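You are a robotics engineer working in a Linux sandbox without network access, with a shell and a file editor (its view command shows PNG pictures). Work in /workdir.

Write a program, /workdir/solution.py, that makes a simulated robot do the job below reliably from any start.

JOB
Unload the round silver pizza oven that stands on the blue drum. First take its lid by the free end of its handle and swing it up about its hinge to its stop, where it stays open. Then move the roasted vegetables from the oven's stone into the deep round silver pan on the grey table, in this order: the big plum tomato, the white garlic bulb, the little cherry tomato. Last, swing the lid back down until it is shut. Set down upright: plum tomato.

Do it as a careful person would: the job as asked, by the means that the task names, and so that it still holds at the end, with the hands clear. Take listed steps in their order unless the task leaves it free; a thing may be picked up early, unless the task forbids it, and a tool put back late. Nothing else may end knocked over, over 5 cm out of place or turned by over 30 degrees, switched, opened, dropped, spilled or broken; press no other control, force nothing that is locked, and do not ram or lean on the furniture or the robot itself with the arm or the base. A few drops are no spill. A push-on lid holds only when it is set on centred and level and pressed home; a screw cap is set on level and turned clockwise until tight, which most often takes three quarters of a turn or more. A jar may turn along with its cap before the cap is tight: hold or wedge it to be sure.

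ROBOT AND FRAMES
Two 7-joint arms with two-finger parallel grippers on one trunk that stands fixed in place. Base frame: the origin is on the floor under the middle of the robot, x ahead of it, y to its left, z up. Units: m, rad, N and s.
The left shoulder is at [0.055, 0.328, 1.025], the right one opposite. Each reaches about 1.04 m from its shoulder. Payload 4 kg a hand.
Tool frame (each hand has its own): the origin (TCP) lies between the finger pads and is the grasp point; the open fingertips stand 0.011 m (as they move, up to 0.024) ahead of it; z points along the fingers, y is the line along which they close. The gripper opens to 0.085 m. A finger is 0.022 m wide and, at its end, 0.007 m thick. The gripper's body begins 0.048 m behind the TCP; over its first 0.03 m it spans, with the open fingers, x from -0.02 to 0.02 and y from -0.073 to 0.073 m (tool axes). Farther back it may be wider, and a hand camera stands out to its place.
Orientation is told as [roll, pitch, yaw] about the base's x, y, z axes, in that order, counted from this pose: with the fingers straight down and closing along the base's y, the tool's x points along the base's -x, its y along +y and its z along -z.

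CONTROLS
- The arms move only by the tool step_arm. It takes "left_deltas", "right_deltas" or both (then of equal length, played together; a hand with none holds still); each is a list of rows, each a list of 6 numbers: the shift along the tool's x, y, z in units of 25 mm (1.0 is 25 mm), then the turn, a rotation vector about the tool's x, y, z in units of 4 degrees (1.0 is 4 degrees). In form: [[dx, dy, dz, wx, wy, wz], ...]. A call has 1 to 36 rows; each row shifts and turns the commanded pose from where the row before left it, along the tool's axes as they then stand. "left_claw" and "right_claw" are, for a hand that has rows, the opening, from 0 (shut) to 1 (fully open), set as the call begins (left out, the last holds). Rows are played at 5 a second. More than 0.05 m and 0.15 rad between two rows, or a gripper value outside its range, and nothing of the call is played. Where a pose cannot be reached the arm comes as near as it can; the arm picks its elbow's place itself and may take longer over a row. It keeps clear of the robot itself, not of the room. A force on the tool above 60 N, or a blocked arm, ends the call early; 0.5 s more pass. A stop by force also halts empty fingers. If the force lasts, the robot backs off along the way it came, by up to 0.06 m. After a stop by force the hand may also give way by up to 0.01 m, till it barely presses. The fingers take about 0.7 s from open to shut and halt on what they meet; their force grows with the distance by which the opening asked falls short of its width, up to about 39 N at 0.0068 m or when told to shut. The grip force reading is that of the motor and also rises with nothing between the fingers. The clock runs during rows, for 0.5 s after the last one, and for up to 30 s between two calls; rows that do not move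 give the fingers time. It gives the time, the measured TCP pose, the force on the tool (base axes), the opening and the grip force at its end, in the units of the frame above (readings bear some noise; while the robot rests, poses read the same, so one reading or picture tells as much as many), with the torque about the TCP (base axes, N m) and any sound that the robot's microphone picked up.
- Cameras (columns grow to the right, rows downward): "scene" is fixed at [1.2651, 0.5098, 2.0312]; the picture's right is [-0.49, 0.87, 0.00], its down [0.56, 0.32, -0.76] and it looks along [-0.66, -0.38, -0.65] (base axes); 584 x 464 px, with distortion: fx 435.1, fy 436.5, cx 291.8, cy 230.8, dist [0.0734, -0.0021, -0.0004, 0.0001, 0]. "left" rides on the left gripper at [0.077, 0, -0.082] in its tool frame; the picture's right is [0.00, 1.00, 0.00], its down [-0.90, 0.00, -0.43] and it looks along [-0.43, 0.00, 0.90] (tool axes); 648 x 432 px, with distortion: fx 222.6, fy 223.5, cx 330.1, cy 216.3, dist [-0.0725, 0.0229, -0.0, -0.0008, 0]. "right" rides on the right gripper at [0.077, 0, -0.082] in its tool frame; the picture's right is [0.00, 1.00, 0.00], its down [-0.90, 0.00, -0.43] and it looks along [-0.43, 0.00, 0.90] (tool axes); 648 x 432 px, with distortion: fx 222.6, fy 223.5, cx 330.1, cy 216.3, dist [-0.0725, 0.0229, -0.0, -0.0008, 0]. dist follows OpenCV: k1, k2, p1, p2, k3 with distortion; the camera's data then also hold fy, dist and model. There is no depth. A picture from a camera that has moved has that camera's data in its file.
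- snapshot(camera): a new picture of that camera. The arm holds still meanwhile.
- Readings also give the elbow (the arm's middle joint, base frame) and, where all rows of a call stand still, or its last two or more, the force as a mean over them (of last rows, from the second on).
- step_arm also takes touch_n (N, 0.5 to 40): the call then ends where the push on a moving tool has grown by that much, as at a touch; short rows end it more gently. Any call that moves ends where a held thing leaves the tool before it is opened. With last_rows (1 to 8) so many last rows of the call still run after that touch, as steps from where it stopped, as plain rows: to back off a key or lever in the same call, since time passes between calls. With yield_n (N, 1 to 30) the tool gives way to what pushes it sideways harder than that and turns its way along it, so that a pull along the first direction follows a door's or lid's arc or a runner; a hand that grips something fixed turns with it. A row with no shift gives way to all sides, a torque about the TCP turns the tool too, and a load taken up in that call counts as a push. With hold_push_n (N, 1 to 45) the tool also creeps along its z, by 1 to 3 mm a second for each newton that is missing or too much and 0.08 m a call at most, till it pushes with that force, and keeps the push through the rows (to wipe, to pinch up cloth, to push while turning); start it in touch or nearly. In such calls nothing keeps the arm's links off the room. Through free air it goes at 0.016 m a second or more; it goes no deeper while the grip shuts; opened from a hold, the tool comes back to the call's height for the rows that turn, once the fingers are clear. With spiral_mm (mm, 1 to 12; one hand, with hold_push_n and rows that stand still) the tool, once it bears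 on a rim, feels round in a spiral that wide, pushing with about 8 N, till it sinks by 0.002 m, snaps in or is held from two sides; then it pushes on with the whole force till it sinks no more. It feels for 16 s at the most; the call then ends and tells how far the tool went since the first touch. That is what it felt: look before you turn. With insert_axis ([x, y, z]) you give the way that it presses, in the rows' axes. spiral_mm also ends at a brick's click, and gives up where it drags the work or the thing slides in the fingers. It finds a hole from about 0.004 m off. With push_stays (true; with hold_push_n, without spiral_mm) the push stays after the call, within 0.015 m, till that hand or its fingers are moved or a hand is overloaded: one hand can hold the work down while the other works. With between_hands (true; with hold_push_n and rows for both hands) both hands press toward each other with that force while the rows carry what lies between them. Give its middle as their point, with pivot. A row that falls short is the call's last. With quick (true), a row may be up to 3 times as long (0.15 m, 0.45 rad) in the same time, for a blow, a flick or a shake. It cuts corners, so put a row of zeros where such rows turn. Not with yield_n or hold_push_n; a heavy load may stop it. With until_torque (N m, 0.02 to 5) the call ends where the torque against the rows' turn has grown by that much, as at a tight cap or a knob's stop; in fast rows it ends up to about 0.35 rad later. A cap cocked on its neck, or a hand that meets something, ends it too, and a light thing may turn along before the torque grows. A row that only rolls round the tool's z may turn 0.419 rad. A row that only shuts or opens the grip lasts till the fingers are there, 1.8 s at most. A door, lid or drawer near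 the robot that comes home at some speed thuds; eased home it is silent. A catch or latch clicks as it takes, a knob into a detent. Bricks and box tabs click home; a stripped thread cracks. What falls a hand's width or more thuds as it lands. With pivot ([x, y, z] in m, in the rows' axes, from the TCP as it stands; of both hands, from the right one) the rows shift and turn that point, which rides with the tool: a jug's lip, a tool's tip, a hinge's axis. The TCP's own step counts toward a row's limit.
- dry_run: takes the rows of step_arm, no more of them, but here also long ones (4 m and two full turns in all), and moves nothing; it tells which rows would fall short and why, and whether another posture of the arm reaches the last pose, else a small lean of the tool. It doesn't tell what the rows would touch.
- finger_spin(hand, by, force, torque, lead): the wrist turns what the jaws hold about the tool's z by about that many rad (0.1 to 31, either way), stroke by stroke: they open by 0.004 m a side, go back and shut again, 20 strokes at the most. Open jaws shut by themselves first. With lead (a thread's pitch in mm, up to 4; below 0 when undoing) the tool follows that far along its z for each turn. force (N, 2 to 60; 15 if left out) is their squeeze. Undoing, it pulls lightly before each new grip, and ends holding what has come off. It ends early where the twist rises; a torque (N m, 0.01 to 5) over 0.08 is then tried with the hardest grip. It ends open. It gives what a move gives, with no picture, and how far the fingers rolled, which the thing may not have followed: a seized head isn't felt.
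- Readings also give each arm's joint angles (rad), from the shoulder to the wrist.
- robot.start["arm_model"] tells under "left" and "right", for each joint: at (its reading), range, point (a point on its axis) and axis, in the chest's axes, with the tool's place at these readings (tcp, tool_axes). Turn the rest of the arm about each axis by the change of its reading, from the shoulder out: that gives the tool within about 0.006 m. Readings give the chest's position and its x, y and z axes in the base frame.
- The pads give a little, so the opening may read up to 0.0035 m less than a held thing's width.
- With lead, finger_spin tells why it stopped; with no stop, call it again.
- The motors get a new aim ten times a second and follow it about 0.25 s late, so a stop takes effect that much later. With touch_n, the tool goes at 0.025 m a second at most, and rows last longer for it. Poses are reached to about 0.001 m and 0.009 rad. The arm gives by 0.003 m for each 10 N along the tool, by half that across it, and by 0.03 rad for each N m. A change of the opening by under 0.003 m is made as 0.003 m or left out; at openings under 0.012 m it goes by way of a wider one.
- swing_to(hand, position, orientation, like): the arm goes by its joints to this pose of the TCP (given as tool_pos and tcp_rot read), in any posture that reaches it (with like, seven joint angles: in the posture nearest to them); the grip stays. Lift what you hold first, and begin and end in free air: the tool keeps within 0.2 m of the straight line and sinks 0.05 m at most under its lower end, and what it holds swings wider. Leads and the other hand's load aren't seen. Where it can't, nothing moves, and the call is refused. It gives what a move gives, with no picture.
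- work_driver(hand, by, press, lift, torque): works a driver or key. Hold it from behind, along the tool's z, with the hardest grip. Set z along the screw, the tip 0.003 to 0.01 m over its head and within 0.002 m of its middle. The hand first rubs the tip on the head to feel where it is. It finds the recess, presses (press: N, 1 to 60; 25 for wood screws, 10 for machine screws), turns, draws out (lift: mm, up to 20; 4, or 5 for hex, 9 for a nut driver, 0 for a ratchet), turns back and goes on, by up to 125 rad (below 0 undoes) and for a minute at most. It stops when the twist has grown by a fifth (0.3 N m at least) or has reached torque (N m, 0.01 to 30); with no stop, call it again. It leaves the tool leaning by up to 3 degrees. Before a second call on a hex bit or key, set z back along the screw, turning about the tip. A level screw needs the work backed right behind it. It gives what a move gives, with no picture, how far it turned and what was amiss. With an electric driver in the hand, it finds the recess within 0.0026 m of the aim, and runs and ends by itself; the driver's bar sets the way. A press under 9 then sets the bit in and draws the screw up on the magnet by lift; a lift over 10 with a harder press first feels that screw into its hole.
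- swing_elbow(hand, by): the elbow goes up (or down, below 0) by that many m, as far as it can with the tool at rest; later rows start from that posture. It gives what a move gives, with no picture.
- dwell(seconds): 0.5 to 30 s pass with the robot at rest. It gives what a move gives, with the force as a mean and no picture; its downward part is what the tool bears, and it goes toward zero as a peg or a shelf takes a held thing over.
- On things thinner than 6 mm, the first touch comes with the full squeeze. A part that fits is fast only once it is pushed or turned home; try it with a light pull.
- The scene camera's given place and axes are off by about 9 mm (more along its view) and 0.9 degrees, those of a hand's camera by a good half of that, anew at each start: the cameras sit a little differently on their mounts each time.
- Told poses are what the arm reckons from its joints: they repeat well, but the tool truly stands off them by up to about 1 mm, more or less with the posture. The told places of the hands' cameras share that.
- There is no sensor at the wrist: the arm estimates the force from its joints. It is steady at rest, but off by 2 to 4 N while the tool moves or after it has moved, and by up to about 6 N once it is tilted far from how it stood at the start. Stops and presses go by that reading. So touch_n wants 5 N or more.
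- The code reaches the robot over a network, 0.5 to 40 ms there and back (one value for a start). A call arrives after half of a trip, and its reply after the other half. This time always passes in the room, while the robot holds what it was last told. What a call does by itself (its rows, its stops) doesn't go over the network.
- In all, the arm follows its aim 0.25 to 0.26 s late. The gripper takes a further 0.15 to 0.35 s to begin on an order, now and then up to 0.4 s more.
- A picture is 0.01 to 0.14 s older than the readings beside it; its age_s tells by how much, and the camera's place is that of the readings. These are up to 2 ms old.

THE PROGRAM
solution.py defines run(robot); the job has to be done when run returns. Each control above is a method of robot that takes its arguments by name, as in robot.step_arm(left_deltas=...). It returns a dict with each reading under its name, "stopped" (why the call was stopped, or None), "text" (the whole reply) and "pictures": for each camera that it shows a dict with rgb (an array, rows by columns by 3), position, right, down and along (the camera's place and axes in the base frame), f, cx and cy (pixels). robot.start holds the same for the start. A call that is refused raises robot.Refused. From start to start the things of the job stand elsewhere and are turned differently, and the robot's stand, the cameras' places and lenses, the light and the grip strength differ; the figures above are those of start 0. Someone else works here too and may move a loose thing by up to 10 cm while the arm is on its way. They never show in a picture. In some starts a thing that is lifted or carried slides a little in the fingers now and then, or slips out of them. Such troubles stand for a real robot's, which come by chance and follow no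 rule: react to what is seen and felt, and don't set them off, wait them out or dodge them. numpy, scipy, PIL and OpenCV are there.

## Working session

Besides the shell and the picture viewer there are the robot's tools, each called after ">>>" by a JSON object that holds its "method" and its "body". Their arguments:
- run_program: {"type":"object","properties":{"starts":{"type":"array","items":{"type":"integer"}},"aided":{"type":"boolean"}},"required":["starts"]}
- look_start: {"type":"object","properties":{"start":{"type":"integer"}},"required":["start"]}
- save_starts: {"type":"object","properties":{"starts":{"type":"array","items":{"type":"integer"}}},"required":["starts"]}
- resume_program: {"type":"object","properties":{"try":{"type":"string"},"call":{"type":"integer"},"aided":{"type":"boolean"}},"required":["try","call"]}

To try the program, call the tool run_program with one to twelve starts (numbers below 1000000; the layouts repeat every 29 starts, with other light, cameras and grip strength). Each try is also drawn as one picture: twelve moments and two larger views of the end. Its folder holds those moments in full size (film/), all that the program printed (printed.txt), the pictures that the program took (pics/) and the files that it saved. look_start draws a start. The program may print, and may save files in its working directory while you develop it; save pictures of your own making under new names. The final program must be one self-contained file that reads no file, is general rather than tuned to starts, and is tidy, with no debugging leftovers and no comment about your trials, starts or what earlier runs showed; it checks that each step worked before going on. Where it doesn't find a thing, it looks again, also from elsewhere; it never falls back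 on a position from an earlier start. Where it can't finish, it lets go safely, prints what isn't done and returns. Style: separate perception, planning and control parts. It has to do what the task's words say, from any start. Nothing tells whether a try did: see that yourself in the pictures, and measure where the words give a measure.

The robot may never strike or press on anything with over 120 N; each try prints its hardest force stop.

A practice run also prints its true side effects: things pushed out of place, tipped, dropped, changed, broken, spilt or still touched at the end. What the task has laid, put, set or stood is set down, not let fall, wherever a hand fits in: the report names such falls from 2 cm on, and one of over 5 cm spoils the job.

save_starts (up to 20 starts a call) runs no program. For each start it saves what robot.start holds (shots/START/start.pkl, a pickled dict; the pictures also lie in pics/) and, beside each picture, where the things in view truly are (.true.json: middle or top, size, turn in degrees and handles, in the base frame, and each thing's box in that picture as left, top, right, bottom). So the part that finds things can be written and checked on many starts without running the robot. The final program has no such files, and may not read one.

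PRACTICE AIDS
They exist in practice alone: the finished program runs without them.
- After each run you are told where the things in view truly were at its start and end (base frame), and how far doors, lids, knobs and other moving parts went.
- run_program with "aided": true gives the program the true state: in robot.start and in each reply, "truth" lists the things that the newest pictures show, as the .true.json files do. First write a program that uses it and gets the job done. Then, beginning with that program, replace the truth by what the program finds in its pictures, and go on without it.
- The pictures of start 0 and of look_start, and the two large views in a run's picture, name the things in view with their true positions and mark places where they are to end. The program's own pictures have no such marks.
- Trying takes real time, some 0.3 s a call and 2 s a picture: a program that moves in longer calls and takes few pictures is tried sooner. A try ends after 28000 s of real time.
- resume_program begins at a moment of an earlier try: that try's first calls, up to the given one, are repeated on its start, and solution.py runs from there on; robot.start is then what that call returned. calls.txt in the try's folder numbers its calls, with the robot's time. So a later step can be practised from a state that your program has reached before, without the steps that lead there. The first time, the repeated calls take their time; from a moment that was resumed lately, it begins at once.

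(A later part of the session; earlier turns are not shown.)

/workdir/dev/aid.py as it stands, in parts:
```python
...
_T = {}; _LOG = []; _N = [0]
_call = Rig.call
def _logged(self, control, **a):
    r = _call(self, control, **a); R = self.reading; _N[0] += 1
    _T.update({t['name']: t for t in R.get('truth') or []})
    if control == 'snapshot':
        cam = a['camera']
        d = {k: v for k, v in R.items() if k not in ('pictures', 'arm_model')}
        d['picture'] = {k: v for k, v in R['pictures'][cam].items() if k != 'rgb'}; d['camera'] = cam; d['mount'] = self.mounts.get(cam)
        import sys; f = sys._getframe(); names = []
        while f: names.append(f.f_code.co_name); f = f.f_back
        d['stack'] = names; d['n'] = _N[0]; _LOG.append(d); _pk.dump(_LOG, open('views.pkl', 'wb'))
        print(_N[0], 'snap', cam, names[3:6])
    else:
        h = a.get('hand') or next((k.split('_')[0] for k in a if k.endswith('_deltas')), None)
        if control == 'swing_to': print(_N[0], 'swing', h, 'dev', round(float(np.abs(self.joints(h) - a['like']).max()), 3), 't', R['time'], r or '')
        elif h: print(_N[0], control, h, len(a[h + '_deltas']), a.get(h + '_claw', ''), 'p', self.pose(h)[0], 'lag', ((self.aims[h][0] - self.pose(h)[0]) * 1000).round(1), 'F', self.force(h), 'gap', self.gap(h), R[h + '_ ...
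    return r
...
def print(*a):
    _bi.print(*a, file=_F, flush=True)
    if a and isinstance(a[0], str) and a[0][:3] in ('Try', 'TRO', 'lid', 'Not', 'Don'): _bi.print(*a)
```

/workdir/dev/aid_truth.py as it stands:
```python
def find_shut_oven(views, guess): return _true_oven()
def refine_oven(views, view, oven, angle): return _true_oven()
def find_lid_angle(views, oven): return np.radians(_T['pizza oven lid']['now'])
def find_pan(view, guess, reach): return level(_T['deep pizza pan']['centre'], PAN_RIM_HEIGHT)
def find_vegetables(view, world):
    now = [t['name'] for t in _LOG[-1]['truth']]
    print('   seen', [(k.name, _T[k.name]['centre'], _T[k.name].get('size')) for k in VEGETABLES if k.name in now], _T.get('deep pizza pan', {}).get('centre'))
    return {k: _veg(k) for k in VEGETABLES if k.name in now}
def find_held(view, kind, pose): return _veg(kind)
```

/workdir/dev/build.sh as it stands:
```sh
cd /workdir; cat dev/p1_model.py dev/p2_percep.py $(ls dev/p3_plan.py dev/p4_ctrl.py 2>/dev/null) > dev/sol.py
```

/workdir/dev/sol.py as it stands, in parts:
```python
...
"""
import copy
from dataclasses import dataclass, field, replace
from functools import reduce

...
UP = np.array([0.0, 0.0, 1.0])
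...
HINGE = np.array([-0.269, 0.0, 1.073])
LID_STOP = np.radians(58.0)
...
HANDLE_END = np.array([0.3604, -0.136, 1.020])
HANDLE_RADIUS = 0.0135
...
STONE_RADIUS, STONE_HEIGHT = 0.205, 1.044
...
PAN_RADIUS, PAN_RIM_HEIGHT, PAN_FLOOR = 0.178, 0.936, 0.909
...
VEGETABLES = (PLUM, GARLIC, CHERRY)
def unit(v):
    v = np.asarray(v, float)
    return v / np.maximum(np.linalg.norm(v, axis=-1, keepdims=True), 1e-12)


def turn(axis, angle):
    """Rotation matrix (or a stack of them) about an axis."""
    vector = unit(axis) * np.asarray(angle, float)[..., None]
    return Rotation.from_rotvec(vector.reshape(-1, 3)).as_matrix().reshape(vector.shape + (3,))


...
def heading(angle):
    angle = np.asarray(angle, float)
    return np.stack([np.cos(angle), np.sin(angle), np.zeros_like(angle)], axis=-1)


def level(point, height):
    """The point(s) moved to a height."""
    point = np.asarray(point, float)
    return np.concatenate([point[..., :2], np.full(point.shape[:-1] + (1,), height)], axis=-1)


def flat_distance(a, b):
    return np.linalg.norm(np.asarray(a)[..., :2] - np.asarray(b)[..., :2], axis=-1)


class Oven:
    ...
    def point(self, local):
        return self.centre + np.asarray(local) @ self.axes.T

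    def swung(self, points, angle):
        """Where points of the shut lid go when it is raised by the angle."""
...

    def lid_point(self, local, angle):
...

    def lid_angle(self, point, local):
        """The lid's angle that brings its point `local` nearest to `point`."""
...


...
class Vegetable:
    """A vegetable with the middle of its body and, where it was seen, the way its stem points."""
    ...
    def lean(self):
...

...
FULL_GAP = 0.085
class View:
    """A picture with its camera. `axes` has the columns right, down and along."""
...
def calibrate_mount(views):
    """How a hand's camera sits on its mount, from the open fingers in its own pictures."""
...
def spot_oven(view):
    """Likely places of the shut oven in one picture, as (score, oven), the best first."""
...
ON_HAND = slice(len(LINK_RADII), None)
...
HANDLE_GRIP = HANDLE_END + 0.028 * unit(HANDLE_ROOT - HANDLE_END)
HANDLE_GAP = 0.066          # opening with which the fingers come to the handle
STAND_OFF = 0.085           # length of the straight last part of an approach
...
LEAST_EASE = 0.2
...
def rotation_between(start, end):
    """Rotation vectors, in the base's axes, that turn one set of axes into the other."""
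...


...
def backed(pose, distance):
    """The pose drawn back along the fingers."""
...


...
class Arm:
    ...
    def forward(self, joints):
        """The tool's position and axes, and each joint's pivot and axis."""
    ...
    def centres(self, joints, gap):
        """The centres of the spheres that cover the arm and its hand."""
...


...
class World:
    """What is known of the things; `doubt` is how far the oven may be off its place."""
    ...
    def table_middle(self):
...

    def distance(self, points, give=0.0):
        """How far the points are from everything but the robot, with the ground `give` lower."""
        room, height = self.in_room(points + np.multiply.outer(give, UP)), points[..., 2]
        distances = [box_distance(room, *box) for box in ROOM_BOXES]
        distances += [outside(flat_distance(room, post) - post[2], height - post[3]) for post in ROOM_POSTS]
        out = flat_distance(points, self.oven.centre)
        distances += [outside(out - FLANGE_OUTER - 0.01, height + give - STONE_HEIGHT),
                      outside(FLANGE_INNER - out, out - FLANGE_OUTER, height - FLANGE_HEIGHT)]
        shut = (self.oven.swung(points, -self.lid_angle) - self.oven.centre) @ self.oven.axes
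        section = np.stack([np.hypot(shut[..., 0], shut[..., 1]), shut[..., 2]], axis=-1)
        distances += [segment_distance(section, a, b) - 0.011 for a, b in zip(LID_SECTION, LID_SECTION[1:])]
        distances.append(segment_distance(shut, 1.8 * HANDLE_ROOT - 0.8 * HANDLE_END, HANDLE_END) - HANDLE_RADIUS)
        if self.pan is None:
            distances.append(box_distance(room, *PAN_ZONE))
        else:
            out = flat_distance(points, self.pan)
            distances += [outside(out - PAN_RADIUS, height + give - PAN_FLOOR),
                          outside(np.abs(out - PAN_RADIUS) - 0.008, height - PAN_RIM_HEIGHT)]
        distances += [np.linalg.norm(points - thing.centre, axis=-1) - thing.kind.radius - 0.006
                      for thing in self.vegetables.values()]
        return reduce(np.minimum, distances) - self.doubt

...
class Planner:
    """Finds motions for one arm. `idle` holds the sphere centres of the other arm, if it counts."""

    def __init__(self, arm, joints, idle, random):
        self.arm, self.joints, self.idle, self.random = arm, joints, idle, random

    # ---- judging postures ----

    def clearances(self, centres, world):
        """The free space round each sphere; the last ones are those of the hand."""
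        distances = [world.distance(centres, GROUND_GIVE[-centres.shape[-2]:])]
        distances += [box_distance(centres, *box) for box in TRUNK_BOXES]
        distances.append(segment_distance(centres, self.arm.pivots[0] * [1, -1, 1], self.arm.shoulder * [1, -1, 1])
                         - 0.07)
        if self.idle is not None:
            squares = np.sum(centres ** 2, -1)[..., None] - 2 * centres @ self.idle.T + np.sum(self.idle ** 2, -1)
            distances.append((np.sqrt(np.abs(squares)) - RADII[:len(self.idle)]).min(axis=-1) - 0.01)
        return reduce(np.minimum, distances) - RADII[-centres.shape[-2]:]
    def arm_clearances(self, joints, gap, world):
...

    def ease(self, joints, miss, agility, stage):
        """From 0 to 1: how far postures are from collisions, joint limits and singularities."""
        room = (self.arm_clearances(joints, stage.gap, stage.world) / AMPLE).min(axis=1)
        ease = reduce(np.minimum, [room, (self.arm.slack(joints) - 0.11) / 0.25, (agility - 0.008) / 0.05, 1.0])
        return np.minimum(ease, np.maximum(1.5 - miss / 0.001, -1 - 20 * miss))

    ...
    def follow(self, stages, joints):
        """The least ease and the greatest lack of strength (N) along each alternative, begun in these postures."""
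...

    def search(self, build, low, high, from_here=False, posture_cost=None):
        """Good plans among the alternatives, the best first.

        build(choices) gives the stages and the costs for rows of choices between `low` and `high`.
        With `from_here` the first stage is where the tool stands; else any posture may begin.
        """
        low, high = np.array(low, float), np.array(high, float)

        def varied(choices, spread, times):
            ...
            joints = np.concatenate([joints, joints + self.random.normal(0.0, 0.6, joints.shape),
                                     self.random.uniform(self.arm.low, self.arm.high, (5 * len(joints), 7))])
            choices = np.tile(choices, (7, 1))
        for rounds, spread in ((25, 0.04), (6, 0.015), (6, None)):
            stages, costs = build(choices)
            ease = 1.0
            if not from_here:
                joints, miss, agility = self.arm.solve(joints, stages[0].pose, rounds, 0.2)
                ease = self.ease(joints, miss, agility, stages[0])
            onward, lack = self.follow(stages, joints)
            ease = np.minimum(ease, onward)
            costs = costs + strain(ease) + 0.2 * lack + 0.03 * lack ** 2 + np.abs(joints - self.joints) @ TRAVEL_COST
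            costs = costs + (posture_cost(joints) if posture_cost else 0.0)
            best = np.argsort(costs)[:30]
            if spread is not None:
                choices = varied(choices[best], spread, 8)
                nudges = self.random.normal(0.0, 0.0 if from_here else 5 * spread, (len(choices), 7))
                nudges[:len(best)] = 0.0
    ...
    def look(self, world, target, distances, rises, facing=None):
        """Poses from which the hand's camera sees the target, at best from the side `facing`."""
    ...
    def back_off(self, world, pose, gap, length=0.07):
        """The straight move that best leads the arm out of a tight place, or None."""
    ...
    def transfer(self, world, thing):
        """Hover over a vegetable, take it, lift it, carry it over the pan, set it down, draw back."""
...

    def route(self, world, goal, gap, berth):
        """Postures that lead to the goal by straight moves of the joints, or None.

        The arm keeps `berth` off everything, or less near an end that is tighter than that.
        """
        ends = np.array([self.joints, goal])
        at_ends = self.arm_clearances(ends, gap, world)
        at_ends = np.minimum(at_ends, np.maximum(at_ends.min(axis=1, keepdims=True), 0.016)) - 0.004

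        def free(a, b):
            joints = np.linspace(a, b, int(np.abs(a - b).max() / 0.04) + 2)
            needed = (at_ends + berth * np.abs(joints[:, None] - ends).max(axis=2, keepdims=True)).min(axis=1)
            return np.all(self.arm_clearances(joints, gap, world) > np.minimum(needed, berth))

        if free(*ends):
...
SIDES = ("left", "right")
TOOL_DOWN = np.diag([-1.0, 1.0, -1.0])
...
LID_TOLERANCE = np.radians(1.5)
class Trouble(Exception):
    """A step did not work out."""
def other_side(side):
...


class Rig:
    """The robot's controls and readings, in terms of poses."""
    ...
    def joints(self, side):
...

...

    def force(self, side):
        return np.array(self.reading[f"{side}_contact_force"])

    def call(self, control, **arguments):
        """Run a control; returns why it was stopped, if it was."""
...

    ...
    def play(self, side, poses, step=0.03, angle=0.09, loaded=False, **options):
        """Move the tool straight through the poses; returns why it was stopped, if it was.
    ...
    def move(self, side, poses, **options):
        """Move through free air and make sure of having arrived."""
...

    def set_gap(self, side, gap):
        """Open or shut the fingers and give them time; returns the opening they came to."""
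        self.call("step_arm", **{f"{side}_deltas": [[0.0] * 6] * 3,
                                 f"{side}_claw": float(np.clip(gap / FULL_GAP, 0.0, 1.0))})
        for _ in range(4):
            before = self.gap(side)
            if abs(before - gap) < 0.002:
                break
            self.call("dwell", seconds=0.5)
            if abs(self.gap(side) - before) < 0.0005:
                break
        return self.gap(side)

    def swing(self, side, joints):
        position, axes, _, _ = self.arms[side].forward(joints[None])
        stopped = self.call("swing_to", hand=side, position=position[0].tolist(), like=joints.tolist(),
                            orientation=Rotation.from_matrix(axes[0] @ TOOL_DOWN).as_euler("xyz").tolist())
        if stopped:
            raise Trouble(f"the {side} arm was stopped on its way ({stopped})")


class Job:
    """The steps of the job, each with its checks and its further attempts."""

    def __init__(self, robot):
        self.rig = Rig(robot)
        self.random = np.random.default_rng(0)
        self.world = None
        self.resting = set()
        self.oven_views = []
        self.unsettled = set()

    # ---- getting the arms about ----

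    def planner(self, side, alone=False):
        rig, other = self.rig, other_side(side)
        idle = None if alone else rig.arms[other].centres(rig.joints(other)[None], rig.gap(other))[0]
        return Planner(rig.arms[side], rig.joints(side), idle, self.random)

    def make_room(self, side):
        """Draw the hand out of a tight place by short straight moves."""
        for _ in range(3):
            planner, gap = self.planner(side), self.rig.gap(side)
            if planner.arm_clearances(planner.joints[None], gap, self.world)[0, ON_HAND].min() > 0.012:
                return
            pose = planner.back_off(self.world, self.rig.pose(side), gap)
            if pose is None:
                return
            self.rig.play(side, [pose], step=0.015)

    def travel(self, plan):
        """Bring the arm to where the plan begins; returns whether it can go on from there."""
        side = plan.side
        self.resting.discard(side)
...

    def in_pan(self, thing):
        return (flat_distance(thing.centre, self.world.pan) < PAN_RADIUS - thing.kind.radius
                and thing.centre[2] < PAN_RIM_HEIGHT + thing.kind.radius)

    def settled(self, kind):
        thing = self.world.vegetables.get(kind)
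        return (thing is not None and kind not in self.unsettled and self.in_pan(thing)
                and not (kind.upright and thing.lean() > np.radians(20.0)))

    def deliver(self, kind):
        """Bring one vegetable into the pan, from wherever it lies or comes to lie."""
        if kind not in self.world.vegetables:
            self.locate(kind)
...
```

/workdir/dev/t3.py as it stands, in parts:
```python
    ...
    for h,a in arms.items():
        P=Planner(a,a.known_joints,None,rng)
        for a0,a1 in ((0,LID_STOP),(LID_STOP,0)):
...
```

View /tmp/m.png

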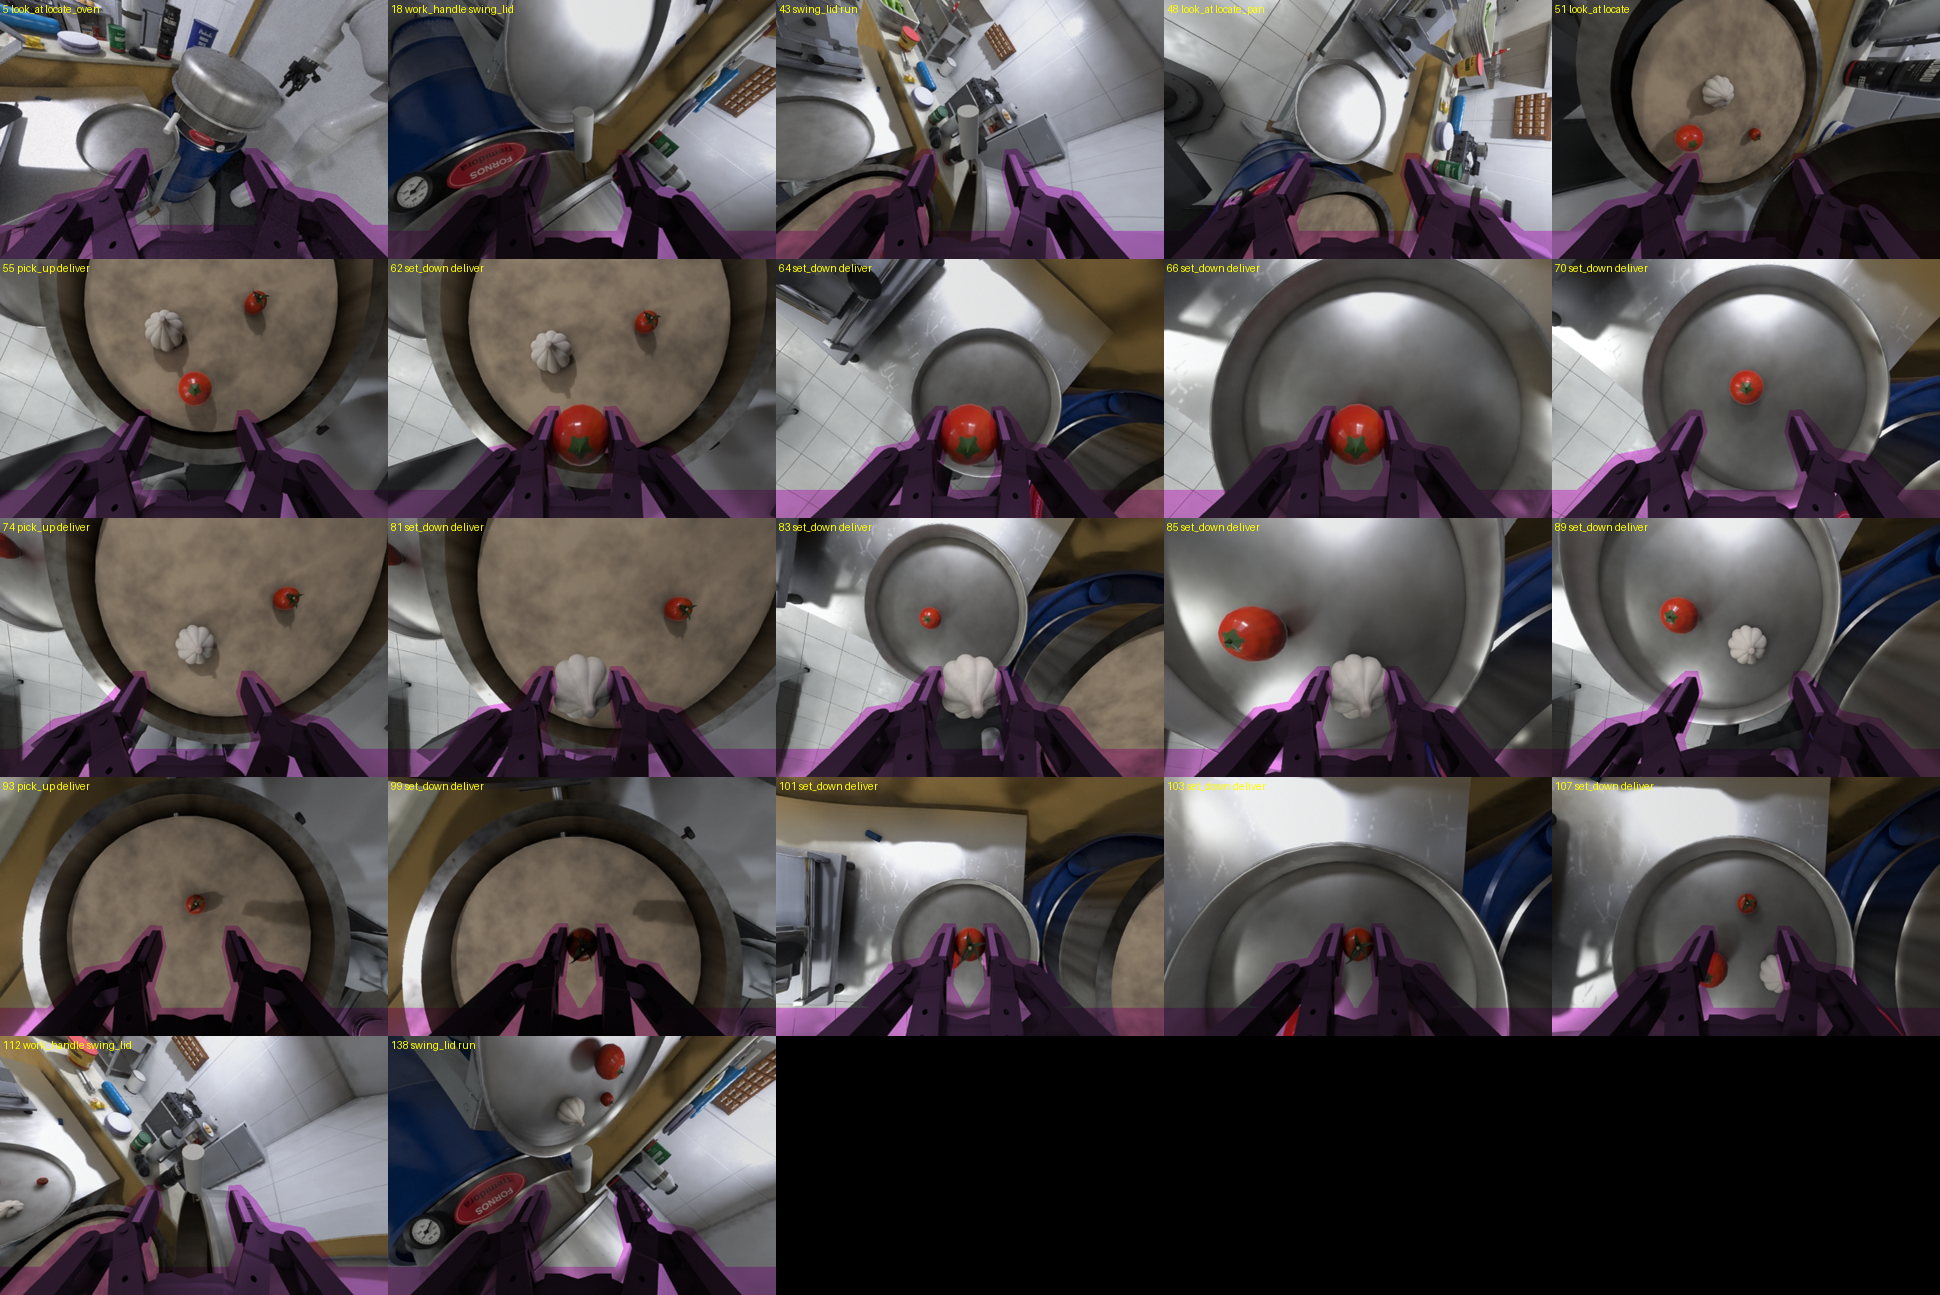

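```bash
cd /workdir; python3 - <<'E'
c=open('dev/p4_ctrl.py').read()
head=c[:c.index("    def swing(self, side, joints):")]
head=head.replace('''    def force(self, side):''','''    def holds(self, side):
        """Whether the fingers press on something."""
        return self.reading[f"{side}_grasp_force"] > 1.0 and self.gap(side) > 0.01

    def force(self, side):''')
head=head.replace('''            before = self.gap(side)
            if abs(before - gap) < 0.002:
                break
            self.call("dwell", seconds=0.5)
            if abs(self.gap(side) - before) < 0.0005:
''','''            before = self.gap(side)
            if abs(before - gap) < 0.0007:
                break
            self.call("dwell", seconds=0.5)
            if abs(self.gap(side) - before) < 0.0005:
''')
tail='''    def swing(self, side, joints):
        """Go to a posture by the joints; returns whether the robot did so."""
        position, axes, _, _ = self.arms[side].forward(joints[None])
        angles = Rotation.from_matrix(axes[0] @ TOOL_DOWN).as_euler("xyz")
        try:
            return not self.call("swing_to", hand=side, position=position[0].tolist(),
                                 orientation=angles.tolist(), like=joints.tolist())
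        except Trouble:
            return False


class Job:
    """The steps of the job, each with its checks and its further attempts."""

    def __init__(self, robot):
        self.rig = Rig(robot)
        self.random = np.random.default_rng(0)
        self.world = None
        self.oven_views = []
        self.resting = set()
        self.barred = {side: [] for side in SIDES}      # postures that the robot did not get to
        self.way_back = []                              # poses that lead a held thing back to its rest
        self.unsettled = set()                          # vegetables taken up and not yet set down

    # ---- getting the arms about ----

    def planner(self, side, alone=False):
        rig, other = self.rig, other_side(side)
        idle = None if alone else rig.arms[other].centres(rig.joints(other)[None], rig.gap(other))[0]
        return Planner(rig.arms[side], rig.joints(side), idle, self.barred[side], self.random)

    def make_room(self, side):
        """Draw the hand out of a tight place by short straight moves."""
        for _ in range(3):
            planner, gap = self.planner(side), self.rig.gap(side)
            if planner.arm_clearances(planner.joints[None], gap, self.world)[0, ON_HAND].min() > 0.012:
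                return
            pose = planner.back_off(self.world, self.rig.pose(side), gap)
            if pose is None:
                return
            self.rig.play(side, [pose], step=0.015)

    def travel(self, plan):
        """Bring the arm to where the plan begins; returns whether it can go on from there."""
        side = plan.side
        self.resting.discard(side)
        for _ in range(6):
            self.make_room(side)
            planner = self.planner(side)
            way = planner.route(self.world, plan.joints, 0.04) or planner.route(self.world, plan.joints, 0.02)
            if way is None:
                return False
            as_planned = all(self.swing_towards(side, joints) for joints in way[1:])
            if self.planner(side).can_begin(plan):
                return True
            if as_planned:
                break
        return False

    def swing_towards(self, side, goal):
        """Go to a posture in hops; returns whether the arm kept to them."""
        while True:
            hop = self.planner(side).hop(goal)
            if not self.rig.swing(side, hop):
                self.barred[side].append(hop)
                return False
            if np.abs(self.rig.joints(side) - hop).max() > 0.12:
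                return False
            if np.allclose(hop, goal):
                return True

    def rest(self, side):
        if side in self.resting:
            return
        for _ in range(3):
            if any(self.travel(plan) for plan in self.planner(side).rest(self.world)[:2]):
                self.resting.add(side)
                return
        raise Trouble(f"the {side} arm finds no way to a resting place")

    def begin(self, design, purpose, sole=True):
        """Choose the better arm for a motion and bring it to the motion's start; returns the plan.

        design(planner) gives the plans. For a `sole` motion the other arm goes to rest first.
        """
        for _ in range(5):
            plans = []
            for side in SIDES:
                in_the_way = other_side(side) not in self.resting
                plans += [replace(plan, cost=plan.cost + 0.5 * in_the_way)
                          for plan in design(self.planner(side, alone=sole and in_the_way))]
            plans.sort(key=lambda plan: plan.cost)
            if plans and sole and other_side(plans[0].side) not in self.resting:
                side = plans[0].side
                self.rest(other_side(side))
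                plans = design(self.planner(side))
            for plan in plans[:2]:
                if self.travel(plan):
                    if abs(self.rig.gap(plan.side) - plan.stages[0].gap) > 0.002:
                        self.rig.set_gap(plan.side, plan.stages[0].gap)
                    return plan
        raise Trouble(f"no arm finds a way {purpose}")

    def let_go(self):
        """Lead whatever is held back to where it rested, open the fingers and draw back."""
        rig = self.rig
        for side in SIDES:
            if rig.holds(side) and self.way_back:
                rig.play(side, self.way_back[:-1], step=0.015, angle=0.06)
                rig.play(side, self.way_back[-1:], step=0.005, angle=0.06)
            if rig.gap(side) < 0.058:
                rig.set_gap(side, min(rig.gap(side) + 0.035, FULL_GAP))
                rig.play(side, [backed(rig.pose(side), STAND_OFF)], step=0.015)
        self.way_back = []

    # ---- finding things ----

    def look_at(self, target, distances, rises, facing=None):
        """A hand camera's view of the target; `facing` is the side to see it from at best."""
        plan = self.begin(lambda planner: planner.look(self.world, target, distances, rises, facing),
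                          "to have a look", sole=False)
        return self.rig.view(plan.side)

    def calibrate_cameras(self):
        for side in SIDES:
            mount, fit = calibrate_mount([View(self.rig.reading["pictures"][side])])
            self.rig.mounts[side] = mount

    def locate_oven(self):
        guesses = spot_oven(View(self.rig.reading["pictures"]["scene"]))
        for _, guess in guesses[:3]:
            self.world = World(guess, doubt=0.045)
            self.oven_views = []
            for angle in (0.0, 0.8, -0.8):
                facing = turn(UP, angle) @ guess.front
                self.oven_views.append(self.look_at(guess.point([0.27, -0.08, 1.1]), (0.35, 0.5), (0.5, 1.2), facing))
                oven = find_shut_oven(self.oven_views, guess)
                if oven is not None:
                    self.world = World(oven)
                    return
        raise Trouble("the oven is not to be seen")

    def locate_pan(self):
        world = self.world
        for attempt in range(4):
            facing = heading(2.0 * attempt) if attempt else None
            view = self.look_at(world.table_middle(), (0.35, 0.55), (0.7, 1.5), facing)
            pan = find_pan(view, world.table_middle(), 0.3)
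            if pan is not None:
                world.move_pan(pan)
                return
        raise Trouble("the pan is not to be seen")

    def survey(self, view, held=None):
        """Bring the places of the pan and the vegetables up to date; returns what the view showed."""
        world = self.world
        pan = find_pan(view, world.pan, 0.13)
        if pan is not None:
            world.move_pan(pan)
        seen = find_vegetables(view, world, [kind for kind in VEGETABLES if kind is not held])
        world.vegetables.update(seen)
        return set(seen) | ({"pan"} if pan is not None else set())

    def locate(self, kind):
        """Look for a vegetable where it was last, then on the stone, in the pan and round about."""
        world = self.world
        stone = world.oven.point([0.0, 0.0, STONE_HEIGHT])
        last = [world.vegetables.pop(kind).centre] if kind in world.vegetables else []
        for attempt, target in enumerate(last + [stone, world.pan, stone, world.pan]):
            facing = heading(2.0 * attempt) if attempt > 2 else None
            if kind in self.survey(self.look_at(target, (0.28, 0.42), (0.7, 1.5), facing)):
                return
        raise Trouble(f"the {kind.name} is not to be seen")

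    # ---- the lid ----

    def swing_lid(self, end):
        """Bring the lid to one end of its way."""
        for attempt in range(4):
            try:
                views = [self.rig.view(self.work_handle(end, 9.0 + 9.0 * attempt))]
            except Trouble as trouble:
                print(f"Trying the lid again: {trouble}")
                self.let_go()
                views = [self.rig.view(side) for side in SIDES]
            self.locate_lid(views)
            if abs(self.world.lid_angle - end) < LID_TOLERANCE:
                self.world.lid_angle = end
                return
        raise Trouble("the lid does not go to its end")

    def locate_lid(self, views):
        """See how far the lid stands open, in these views or else in new ones."""
        world = self.world
        for angle in (world.lid_angle, 0.0, LID_STOP, None):
            found = find_lid_angle(views, world.oven)
            if found is not None:
                world.lid_angle = found
                return
            if angle is not None:
                views = [self.look_at(world.oven.lid_point(HANDLE_END, angle), (0.3, 0.5), (-0.2, 1.0), world.oven.front)]
        raise Trouble("the lid is not to be seen")

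    def work_handle(self, end, firmness):
        """Take the handle, swing the lid, let go and draw back; returns the hand that did it."""
        rig, planned = self.rig, self.world.oven
        plan = self.begin(lambda planner: planner.swing_lid(self.world, end), "to swing the lid")
        side = plan.side
        oven = refine_oven(self.oven_views, rig.view(side), planned, self.world.lid_angle)
        if oven is None:
            raise Trouble("the handle is not where it was expected")
        self.world.oven = oven
        poses = [(oven.point((position - planned.centre) @ planned.axes), oven.axes @ planned.axes.T @ axes)
                 for position, axes in plan.poses]
        rig.move(side, poses[:1])
        rig.move(side, poses[1:2], step=0.005, touch_n=15)
        if abs(rig.set_gap(side, 0.0) - 2 * HANDLE_RADIUS) > 0.005:
            raise Trouble("the fingers missed the handle")
        self.follow_arc(side, poses[1:-1], end, firmness)
        self.way_back = []
        rig.set_gap(side, HANDLE_GAP)
        rig.move(side, [backed(rig.pose(side), STAND_OFF)], step=0.02)
        return side

    def follow_arc(self, side, poses, end, firmness):
        """Lead the held handle along its arc, giving way sideways, till it bears on the end with `firmness` N."""
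        rig, oven = self.rig, self.world.oven
        sense = 1.0 if end > 0 else -1.0
        held = (oven.lid_point(HANDLE_GRIP, end) - poses[-1][0]) @ poses[-1][1]
        give = np.zeros(3)

        def advance(pose, step):
            nonlocal give
            stopped = rig.play(side, [(pose[0] + give, pose[1])], step=step, angle=0.06, loaded=True)
            if rig.gap(side) < 2 * HANDLE_RADIUS - 0.006:
                raise Trouble("the handle slipped out of the fingers")
            (position, axes), force = rig.pose(side), rig.force(side)
            self.world.lid_angle = float(np.clip(oven.lid_angle(position + axes @ held, HANDLE_GRIP), 0.0, LID_STOP))
            onward = sense * unit(np.cross(oven.hinge_axis, position - oven.hinge))
            sideways = force - onward * (force @ onward)
            give = give + 0.0002 * unit(sideways) * max(np.linalg.norm(sideways) - 6.0, 0.0)
            return stopped, -force @ onward

        def short_of_end(distance):
            angle = -sense * distance / np.linalg.norm((HANDLE_GRIP - HINGE)[::2])
            return oven.swung(poses[-1][0], angle), turn(oven.hinge_axis, angle) @ poses[-1][1]

        running = 0.0
        for pose in poses[1:-1] + [short_of_end(0.025)]:
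            self.way_back.insert(0, rig.pose(side))
            stopped, running = advance(pose, 0.017)
            if stopped and advance(pose, 0.006)[0]:
                raise Trouble("the lid does not move on")
        for distance in np.arange(0.02, -0.051, -0.005):
            before = rig.pose(side)[0]
            stopped, push = advance(short_of_end(distance), 0.003)
            if stopped or (np.linalg.norm(rig.pose(side)[0] - before) < 0.001 and push > max(running, 0.0) + firmness):
                break
        rig.play(side, [rig.pose(side)], step=0.005, loaded=True)

    # ---- the vegetables ----

    def settled(self, kind):
        thing = self.world.vegetables.get(kind)
        return (thing is not None and kind not in self.unsettled and self.world.in_pan(thing)
                and not (kind.upright and thing.lean() > np.radians(20.0)))

    def deliver(self, kind):
        """Bring one vegetable into the pan, from wherever it lies or comes to lie."""
        if self.world.pan is None:
            self.locate_pan()
        if kind not in self.world.vegetables:
            self.locate(kind)
        for _ in range(8):
            if self.settled(kind):
                return
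            try:
                self.set_down(self.pick_up(kind), kind)
            except Trouble as trouble:
                print(f"Trying the {kind.name} again: {trouble}")
                self.let_go()
                self.locate(kind)
        if not self.settled(kind):
            raise Trouble(f"the {kind.name} does not get into the pan")

    def pick_up(self, kind):
        """Take the vegetable and lift it; returns the plan that this began."""
        rig, world = self.rig, self.world
        for _ in range(4):
            planned = world.vegetables[kind]
            plan = self.begin(lambda planner: planner.transfer(world, planned), f"to the {kind.name}")
            if kind not in self.survey(rig.view(plan.side)):
                raise Trouble("it is not where it was")
            shift = world.vegetables[kind].centre - planned.centre
            if np.linalg.norm(shift) < 0.012:
                break
        else:
            raise Trouble("it does not stay in one place")
        side = plan.side
        hover, grip, lifted = ((position + shift, axes) for position, axes in plan.poses[:3])
        rig.move(side, [hover, backed(grip, 0.045)], step=0.02)
        rig.move(side, [grip], step=0.005, touch_n=8)
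        self.survey(rig.view(side))
        if np.linalg.norm(world.vegetables[kind].centre - planned.centre - shift) > 0.007:
            rig.move(side, [hover], step=0.015)
            raise Trouble("it does not lie between the fingers")
        self.unsettled.add(kind)
        self.way_back = [(grip[0] + 0.015 * UP, grip[1]), grip]
        rig.set_gap(side, kind.grip)
        self.check_hold(side)
        rig.move(side, [lifted], step=0.015)
        self.way_back.insert(0, lifted)
        self.check_hold(side)
        return plan

    def check_hold(self, side):
        if not self.rig.holds(side):
            raise Trouble("it is not between the fingers")

    def set_down(self, plan, kind):
        """Carry the held vegetable over the pan, lower it onto the pan's floor and let it go."""
        rig, world, side = self.rig, self.world, plan.side
        over = plan.poses[3]
        held = world.vegetables[kind]
        offset = (held.centre - self.way_back[-1][0]) @ self.way_back[-1][1]
        rig.move(side, [over], step=0.03, angle=0.08)
        self.way_back.insert(0, over)
        for _ in range(4):
            held = self.inspect(side, kind, offset)
            pan = world.pan
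            plans = self.planner(side).set_down(world, held, rig.pose(side))
            if not plans:
                raise Trouble("there is no way down into the pan")
            _, over, down, _ = plans[0].poses
            rig.move(side, [over, (down[0] + 0.025 * UP, down[1])], step=0.025)
            held = self.inspect(side, kind, offset)
            if flat_distance(world.pan, pan) < 0.015:
                break
            rig.move(side, [over], step=0.025)
        else:
            raise Trouble("the pan does not stay in one place")
        position, axes = rig.pose(side)
        drop = min(held.centre[2] - kind.waist - PAN_FLOOR, position[2] - down[0][2] + 0.003)
        rig.play(side, [(position - drop * UP, axes)], step=0.004, touch_n=5)
        self.check_hold(side)
        self.way_back = []
        rig.set_gap(side, kind.opening)
        self.unsettled.discard(kind)
        world.vegetables[kind] = Vegetable(kind, level(held.centre, PAN_FLOOR + kind.waist))
        rig.move(side, [backed(rig.pose(side), STAND_OFF)], step=0.015)
        if kind not in self.survey(rig.view(side)):
            self.locate(kind)

    def inspect(self, side, kind, offset):
        """Look at the held vegetable and at the pan under it; returns the vegetable."""
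        self.check_hold(side)
        view = self.rig.view(side)
        self.survey(view, held=kind)
        return find_held(view, kind, self.rig.pose(side), offset)

    def check_pan(self):
        """Look the pan over, and set right whatever is not as it should be."""
        seen = self.survey(self.look_at(self.world.pan, (0.28, 0.42), (0.9, 1.5)))
        for kind in VEGETABLES:
            if kind not in seen:
                self.locate(kind)
            self.deliver(kind)

    # ---- the whole job ----

    def open_oven(self):
        self.calibrate_cameras()
        self.locate_oven()
        self.swing_lid(LID_STOP)

    def clear_hands(self):
        for side in SIDES:
            self.rest(side)

    def attempt(self, what, step, *arguments):
        """Do one step; if it fails, let go safely and tell so. Returns whether it is done."""
        try:
            step(*arguments)
            return True
        except Trouble as trouble:
            print(f"Not done: {what} ({trouble}).")
        with suppress(Trouble):
            self.let_go()
        return False

    def run(self):
        if not self.attempt("opening the oven, and all that comes after it", self.open_oven):
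            return
        done = [self.attempt(f"moving the {kind.name} into the pan", self.deliver, kind) for kind in VEGETABLES]
        done.append(all(done) and self.attempt("the last check of the pan", self.check_pan))
        done.append(self.attempt("shutting the lid", self.swing_lid, 0.0))
        done.append(self.attempt("bringing the hands to rest", self.clear_hands))
        if all(done):
            print("Done: the vegetables are in the pan and the lid is shut.")


def run(robot):
    Job(robot).run()
'''
open('dev/p4_ctrl.py','w').write(head+tail)
p=open('dev/p1_model.py').read()
p=p.replace("import copy\n","import copy\nfrom contextlib import suppress\n")
open('dev/p1_model.py','w').write(p)
p=open('dev/p3_plan.py').read()
p=p.replace('''    """Finds motions for one arm. `idle` holds the sphere centres of the other arm, if it counts."""

    def __init__(self, arm, joints, idle, random):
        self.arm, self.joints, self.idle, self.random = arm, joints, idle, random
''','''    """Finds motions for one arm.

    `idle` holds the sphere centres of the other arm, if it counts; `barred` lists postures to keep off.
    """

    def __init__(self, arm, joints, idle, barred, random):
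        self.arm, self.joints, self.idle, self.random = arm, joints, idle, random
        self.barred = np.reshape(barred, (-1, 7))
''')
p=p.replace('''    def ease(self, joints, miss, agility, stage):''','''    def allowed(self, joints):
        """Whether postures keep off the barred ones."""
        reach = np.minimum(0.7 * np.abs(self.joints - self.barred).max(axis=1), 0.35)
        return np.all(np.abs(joints[:, None] - self.barred).max(axis=2) >= reach, axis=1)

    def ease(self, joints, miss, agility, stage):''')
p=p.replace('''                ease = self.ease(joints, miss, agility, stages[0])
''','''                ease = self.ease(joints, miss, agility, stages[0]) - ~self.allowed(joints)
''')
p=p.replace('''    def search(self, build,''','''    def can_begin(self, plan):
        """Whether the arm stands at the plan's start, in a posture that serves about as well as its own."""
        position, axes, _, _ = self.arm.forward(self.joints[None])
        ease, lack = self.follow(plan.stages, np.array([self.joints, plan.joints]))
        return (np.linalg.norm(position[0] - plan.poses[0][0]) < 0.012
                and np.linalg.norm(rotation_between(axes[0], plan.poses[0][1])) < 0.05
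                and ease[0] > 0.7 * LEAST_EASE and lack[0] < max(lack[1] + 0.7, 2.0))

    def search(self, build,''')
p=p.replace("def route(self, world, goal, gap, berth):","def route(self, world, goal, berth):").replace("at_ends = self.arm_clearances(ends, gap, world)","at_ends = self.arm_clearances(ends, FULL_GAP, world)")
p=p.replace("return np.all(self.arm_clearances(joints, gap, world) > np.minimum(needed, berth))","return (np.all(self.allowed(joints))\n                    and np.all(self.arm_clearances(joints, FULL_GAP, world) > np.minimum(needed, berth)))")
p=p.replace('''    def distance(self, points, give=0.0):''','''    def in_pan(self, thing):
        return (self.pan is not None and flat_distance(thing.centre, self.pan) < PAN_RADIUS - thing.kind.radius
                and thing.centre[2] < PAN_RIM_HEIGHT + thing.kind.radius)

    def move_pan(self, centre):
        """Give the pan a new place; what lies in it goes along."""
        for kind, thing in self.vegetables.items():
            if self.in_pan(thing) and flat_distance(centre, self.pan) > 0.015:
                self.vegetables[kind] = replace(thing, centre=thing.centre + centre - self.pan)
        self.pan = centre

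    def distance(self, points, give=0.0):''')
open('dev/p3_plan.py','w').write(p)
a=open('dev/aid.py').read()
a=a.replace("    r = _call(self, control, **a); R = self.reading; _N[0] += 1\n","""    _N[0] += 1; _j0 = self.joints(a['hand']) if control == 'swing_to' else 0
    try: r = _call(self, control, **a)
    except Trouble as t: print('TROUBLE refused', _N[0], control, _j0, np.array(a.get('like', 0)), t); raise
    R = self.reading
""")
a=a.replace("'t', R['time'], r or '')\n","'t', R['time'], r or '', *(['from', _j0, 'like', np.array(a['like']), 'got', self.joints(h), 'elbow', np.linalg.norm(np.diff(self.arms[h].centres(np.array([self.joints(h), a['like']]), 0.08), axis=0), axis=-1).max().round(3)] if np.abs(self.joints(h) - a['like']).max() > 0.1 else []))\n",1)
open('dev/aid.py','w').write(a)
a=open('dev/aid_truth.py').read()
a=a.replace("def find_vegetables(view, world):","def find_vegetables(view, world, kinds):").replace("for k in VEGETABLES if k.name in now}","for k in kinds if k.name in now}").replace("def find_held(view, kind, pose)","def find_held(view, kind, pose, offset)").replace(", _T[k.name].get('size'))",")")
open('dev/aid_truth.py','w').write(a)
E
sed -i 's/Planner(a,a.known_joints,None,rng)/Planner(a,a.known_joints,None,[],rng)/' dev/t3.py dev/t4.py
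sh dev/build.sh; cat dev/sol.py dev/aid.py dev/aid_truth.py > solution.py; python3 -c "import solution"; rm -f log.txt; cd dev; python3 t3.py 0; grep -n 'swing_to' aid.py | cut -c1-250
```

```text
0 left open 1.6s cost 2.66 ease 0.79 lift 14.9 pitch -20.0 57.0 roll 0.0 z [ 0.494 -0.866 -0.075] y [-0.795 -0.485  0.364] [-1.193  1.413 -1.504  2.2    2.157 -0.092 -1.043]
0 left shut 1.6s cost 2.23 ease 0.97 lift 8.5 pitch 49.0 -37.0 roll 0.0 z [ 0.664 -0.742  0.089] y [-0.748 -0.659  0.08 ] [-0.139  0.956 -2.337  1.011  1.833  0.891 -0.422]
0 right open 1.6s cost 1.39 ease 0.96 lift 17.0 pitch 79.0 77.0 roll 39.0 z [ 0.843  0.225 -0.488] y [0.33  0.5   0.801] [ 0.33   0.619 -1.13   1.888  1.803  1.249 -0.007]
0 right shut 1.6s cost 1.13 ease 0.87 lift 8.5 pitch 83.0 71.0 roll 14.0 z [ 0.848  0.522 -0.09 ] y [ 0.417 -0.554  0.72 ] [-0.638  0.57  -1.936  0.916  1.088  0.852  0.551]
8:    _N[0] += 1; _j0 = self.joints(a['hand']) if control == 'swing_to' else 0
23:        if control == 'swing_to': print(_N[0], 'swing', h, 'dev', round(float(np.abs(self.joints(h) - a['like']).max()), 3), 't', R['time'], r or '', *(['from', _j0, 'like', np.array(a['like']), 'got', self.joints(h), 'elbow', np.linalg.norm(np.di
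```

>>> {"method": "run_program", "body": {"starts": [32,4], "aided": true}}

```text
start 32: the program ran to its end; ended at 269 s after 155 calls; force stops 0; side effects: none; picture: runs/019_start32/film.png
truly, at the start (base frame, m): pizza oven lid middle [0.835, 0.139, 1.183], turned to -0.0 degrees (shut 0.0, open 58.0); deep pizza pan middle [0.897, -0.252, 0.92], turned 139.0 degrees; round kitchen scale middle [0.398, -0.388, 1.07], turned 90.0 degrees; tall oregano tin middle [0.382, -0.238, 1.104], turned 110.0 degrees; shortening tub middle [0.365, 0.295, 1.168], turned 60.0 degrees; potato straws bag middle [0.433, -0.537, 1.061]; black padded pouch middle [0.431, -0.131, 1.067]; plastic tag middle [0.559, -0.377, 0.909], turned 65.0 degrees; white coffee thermos middle [0.321, -0.138, 1.175], turned 170.0 degrees; blue bag roll middle [0.305, -0.551, 1.079], turned 91.0 degrees; thermos cap middle [0.318, -0.152, 1.296], turned 170.0 degrees; can opener key middle [0.401, -0.635, 1.079], turned to 0.0 degrees (shut 0.0, open 360.0); can opener middle [0.393, -0.687, 1.058], turned 82.0 degrees; yeast jar middle [0.398, 0.018, 1.115], turned 150.0 degrees; annatto jar middle [0.398, 0.018, 1.246], turned 60.0 degrees; slicer carriage middle [0.816, -0.614, 1.09], slid to 0.0 (shut 0.0, open 0.13)
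truly, at the end (base frame, m): pizza oven lid middle [0.835, 0.139, 1.183], turned to -0.0 degrees (shut 0.0, open 58.0); plum tomato middle [0.879, -0.231, 0.933]; deep pizza pan middle [0.897, -0.252, 0.92], turned 139.0 degrees; garlic bulb middle [0.905, -0.347, 0.935], turned -90.0 degrees; cherry tomato middle [0.822, -0.307, 0.923], turned 131.0 degrees; blue bag roll middle [0.309, -0.551, 1.079], turned 90.0 degrees; shortening tub middle [0.365, 0.295, 1.168], turned 60.0 degrees
truly, parts that move: pizza oven lid turns from 0 (shut) to 58 (open) degrees: -0 at the start, -0 to 58 on the way, -0 at the end; can opener key turns from 0 (shut) to 360 (open) degrees: 0 at the start, 0 to 0 on the way, 0 at the end; slicer carriage slides from 0 (shut) to 130 (open) mm: 0 at the start, 0 to 0 on the way, 0 at the end; slicer food pusher slides from 0 (shut) to 150 (open) mm: -0 at the start, -0 to -0 on the way, -0 at the end; slicer gauge plate slides from 0 (shut) to 8 (open) mm: 0 at the start, 0 to 0 on the way, 0 at the end; slicer thickness knob turns from 0 (shut) to 180 (open) degrees: 0 at the start, 0 to 0 on the way, 0 at the end; oven igniter key slides from 0 (shut) to 3 (open) mm: -0 at the start, -0 to -0 on the way, -0 at the end; oven thermometer needle turns from 0 (shut) to 250 (open) degrees: 13 at the start, 13 to 13 on the way, 13 at the end
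Trying the lid again: the right hand stayed 0.013 m short of its goal (out of reach)
Done: the vegetables are in the pan and the lid is shut.

start 4: the program ran to its end; ended at 244 s after 140 calls; force stops 0; side effects: none; picture: runs/019_start4/film.png
truly, at the start (base frame, m): pizza oven lid middle [0.615, -0.189, 1.183], turned to -0.0 degrees (shut 0.0, open 58.0); deep pizza pan middle [0.512, 0.217, 0.92], turned -55.0 degrees; oven gas knob middle [0.532, -0.561, 0.949], turned to -0.0 degrees (shut 0.0, open 180.0); crumpled paper towel middle [0.615, -0.468, 0.872], its own corners [[0.564, -0.435, 0.869], [0.557, -0.486, 0.869], [0.665, -0.502, 0.869], [0.673, -0.451, 0.868]], 99% lying open; slicer carriage middle [0.634, 0.564, 1.09], slid to 0.0 (shut 0.0, open 0.13); slicer gauge plate middle [0.58, 0.683, 1.069], slid to 0.0 (shut 0.0, open 0.008); slicer food pusher middle [0.664, 0.633, 1.102], slid to -0.0 (shut 0.0, open 0.15)
truly, at the end (base frame, m): pizza oven lid middle [0.615, -0.189, 1.183], turned to -0.0 degrees (shut 0.0, open 58.0); plum tomato middle [0.514, 0.187, 0.933]; deep pizza pan middle [0.512, 0.217, 0.92], turned -55.0 degrees; garlic bulb middle [0.503, 0.317, 0.935], turned -113.0 degrees; cherry tomato middle [0.611, 0.212, 0.923], turned -106.0 degrees; extractor pull cord middle [-0.31, -0.56, 1.412], slid to -0.0 (shut 0.0, open 0.012); slicer gauge plate middle [0.58, 0.683, 1.069], slid to 0.0 (shut 0.0, open 0.008)
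truly, parts that move: pizza oven lid turns from 0 (shut) to 58 (open) degrees: -0 at the start, -0 to 58 on the way, -0 at the end; oven gas knob turns from 0 (shut) to 180 (open) degrees: -0 at the start, -0 to -0 on the way, -0 at the end; slicer carriage slides from 0 (shut) to 130 (open) mm: 0 at the start, 0 to 0 on the way, 0 at the end; slicer gauge plate slides from 0 (shut) to 8 (open) mm: 0 at the start, 0 to 0 on the way, 0 at the end; slicer food pusher slides from 0 (shut) to 150 (open) mm: -0 at the start, -0 to -0 on the way, -0 at the end; oven igniter key slides from 0 (shut) to 3 (open) mm: -0 at the start, -0 to -0 on the way, -0 at the end; slicer thickness knob turns from 0 (shut) to 180 (open) degrees: 0 at the start, 0 to 0 on the way, 0 at the end; extractor pull cord slides from 0 (shut) to 12 (open) mm: -0 at the start, -0 to -0 on the way, -0 at the end
TROUBLE refused 10 swing_to [ 0.571  0.22   0.272  1.517  1.421  1.354 -1.648] [ 0.597  0.38  -0.074  1.534  2.196  1.227 -1.246] the robot refused swing_to: it found no way there; nothing moved
TROUBLE refused 11 swing_to [ 0.571  0.22   0.272  1.517  1.421  1.354 -1.648] [ 1.194  0.309 -0.145  1.911  2.14   1.438 -0.842] the robot refused swing_to: it found no way there; nothing moved
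Done: the vegetables are in the pan and the lid is shut.
```

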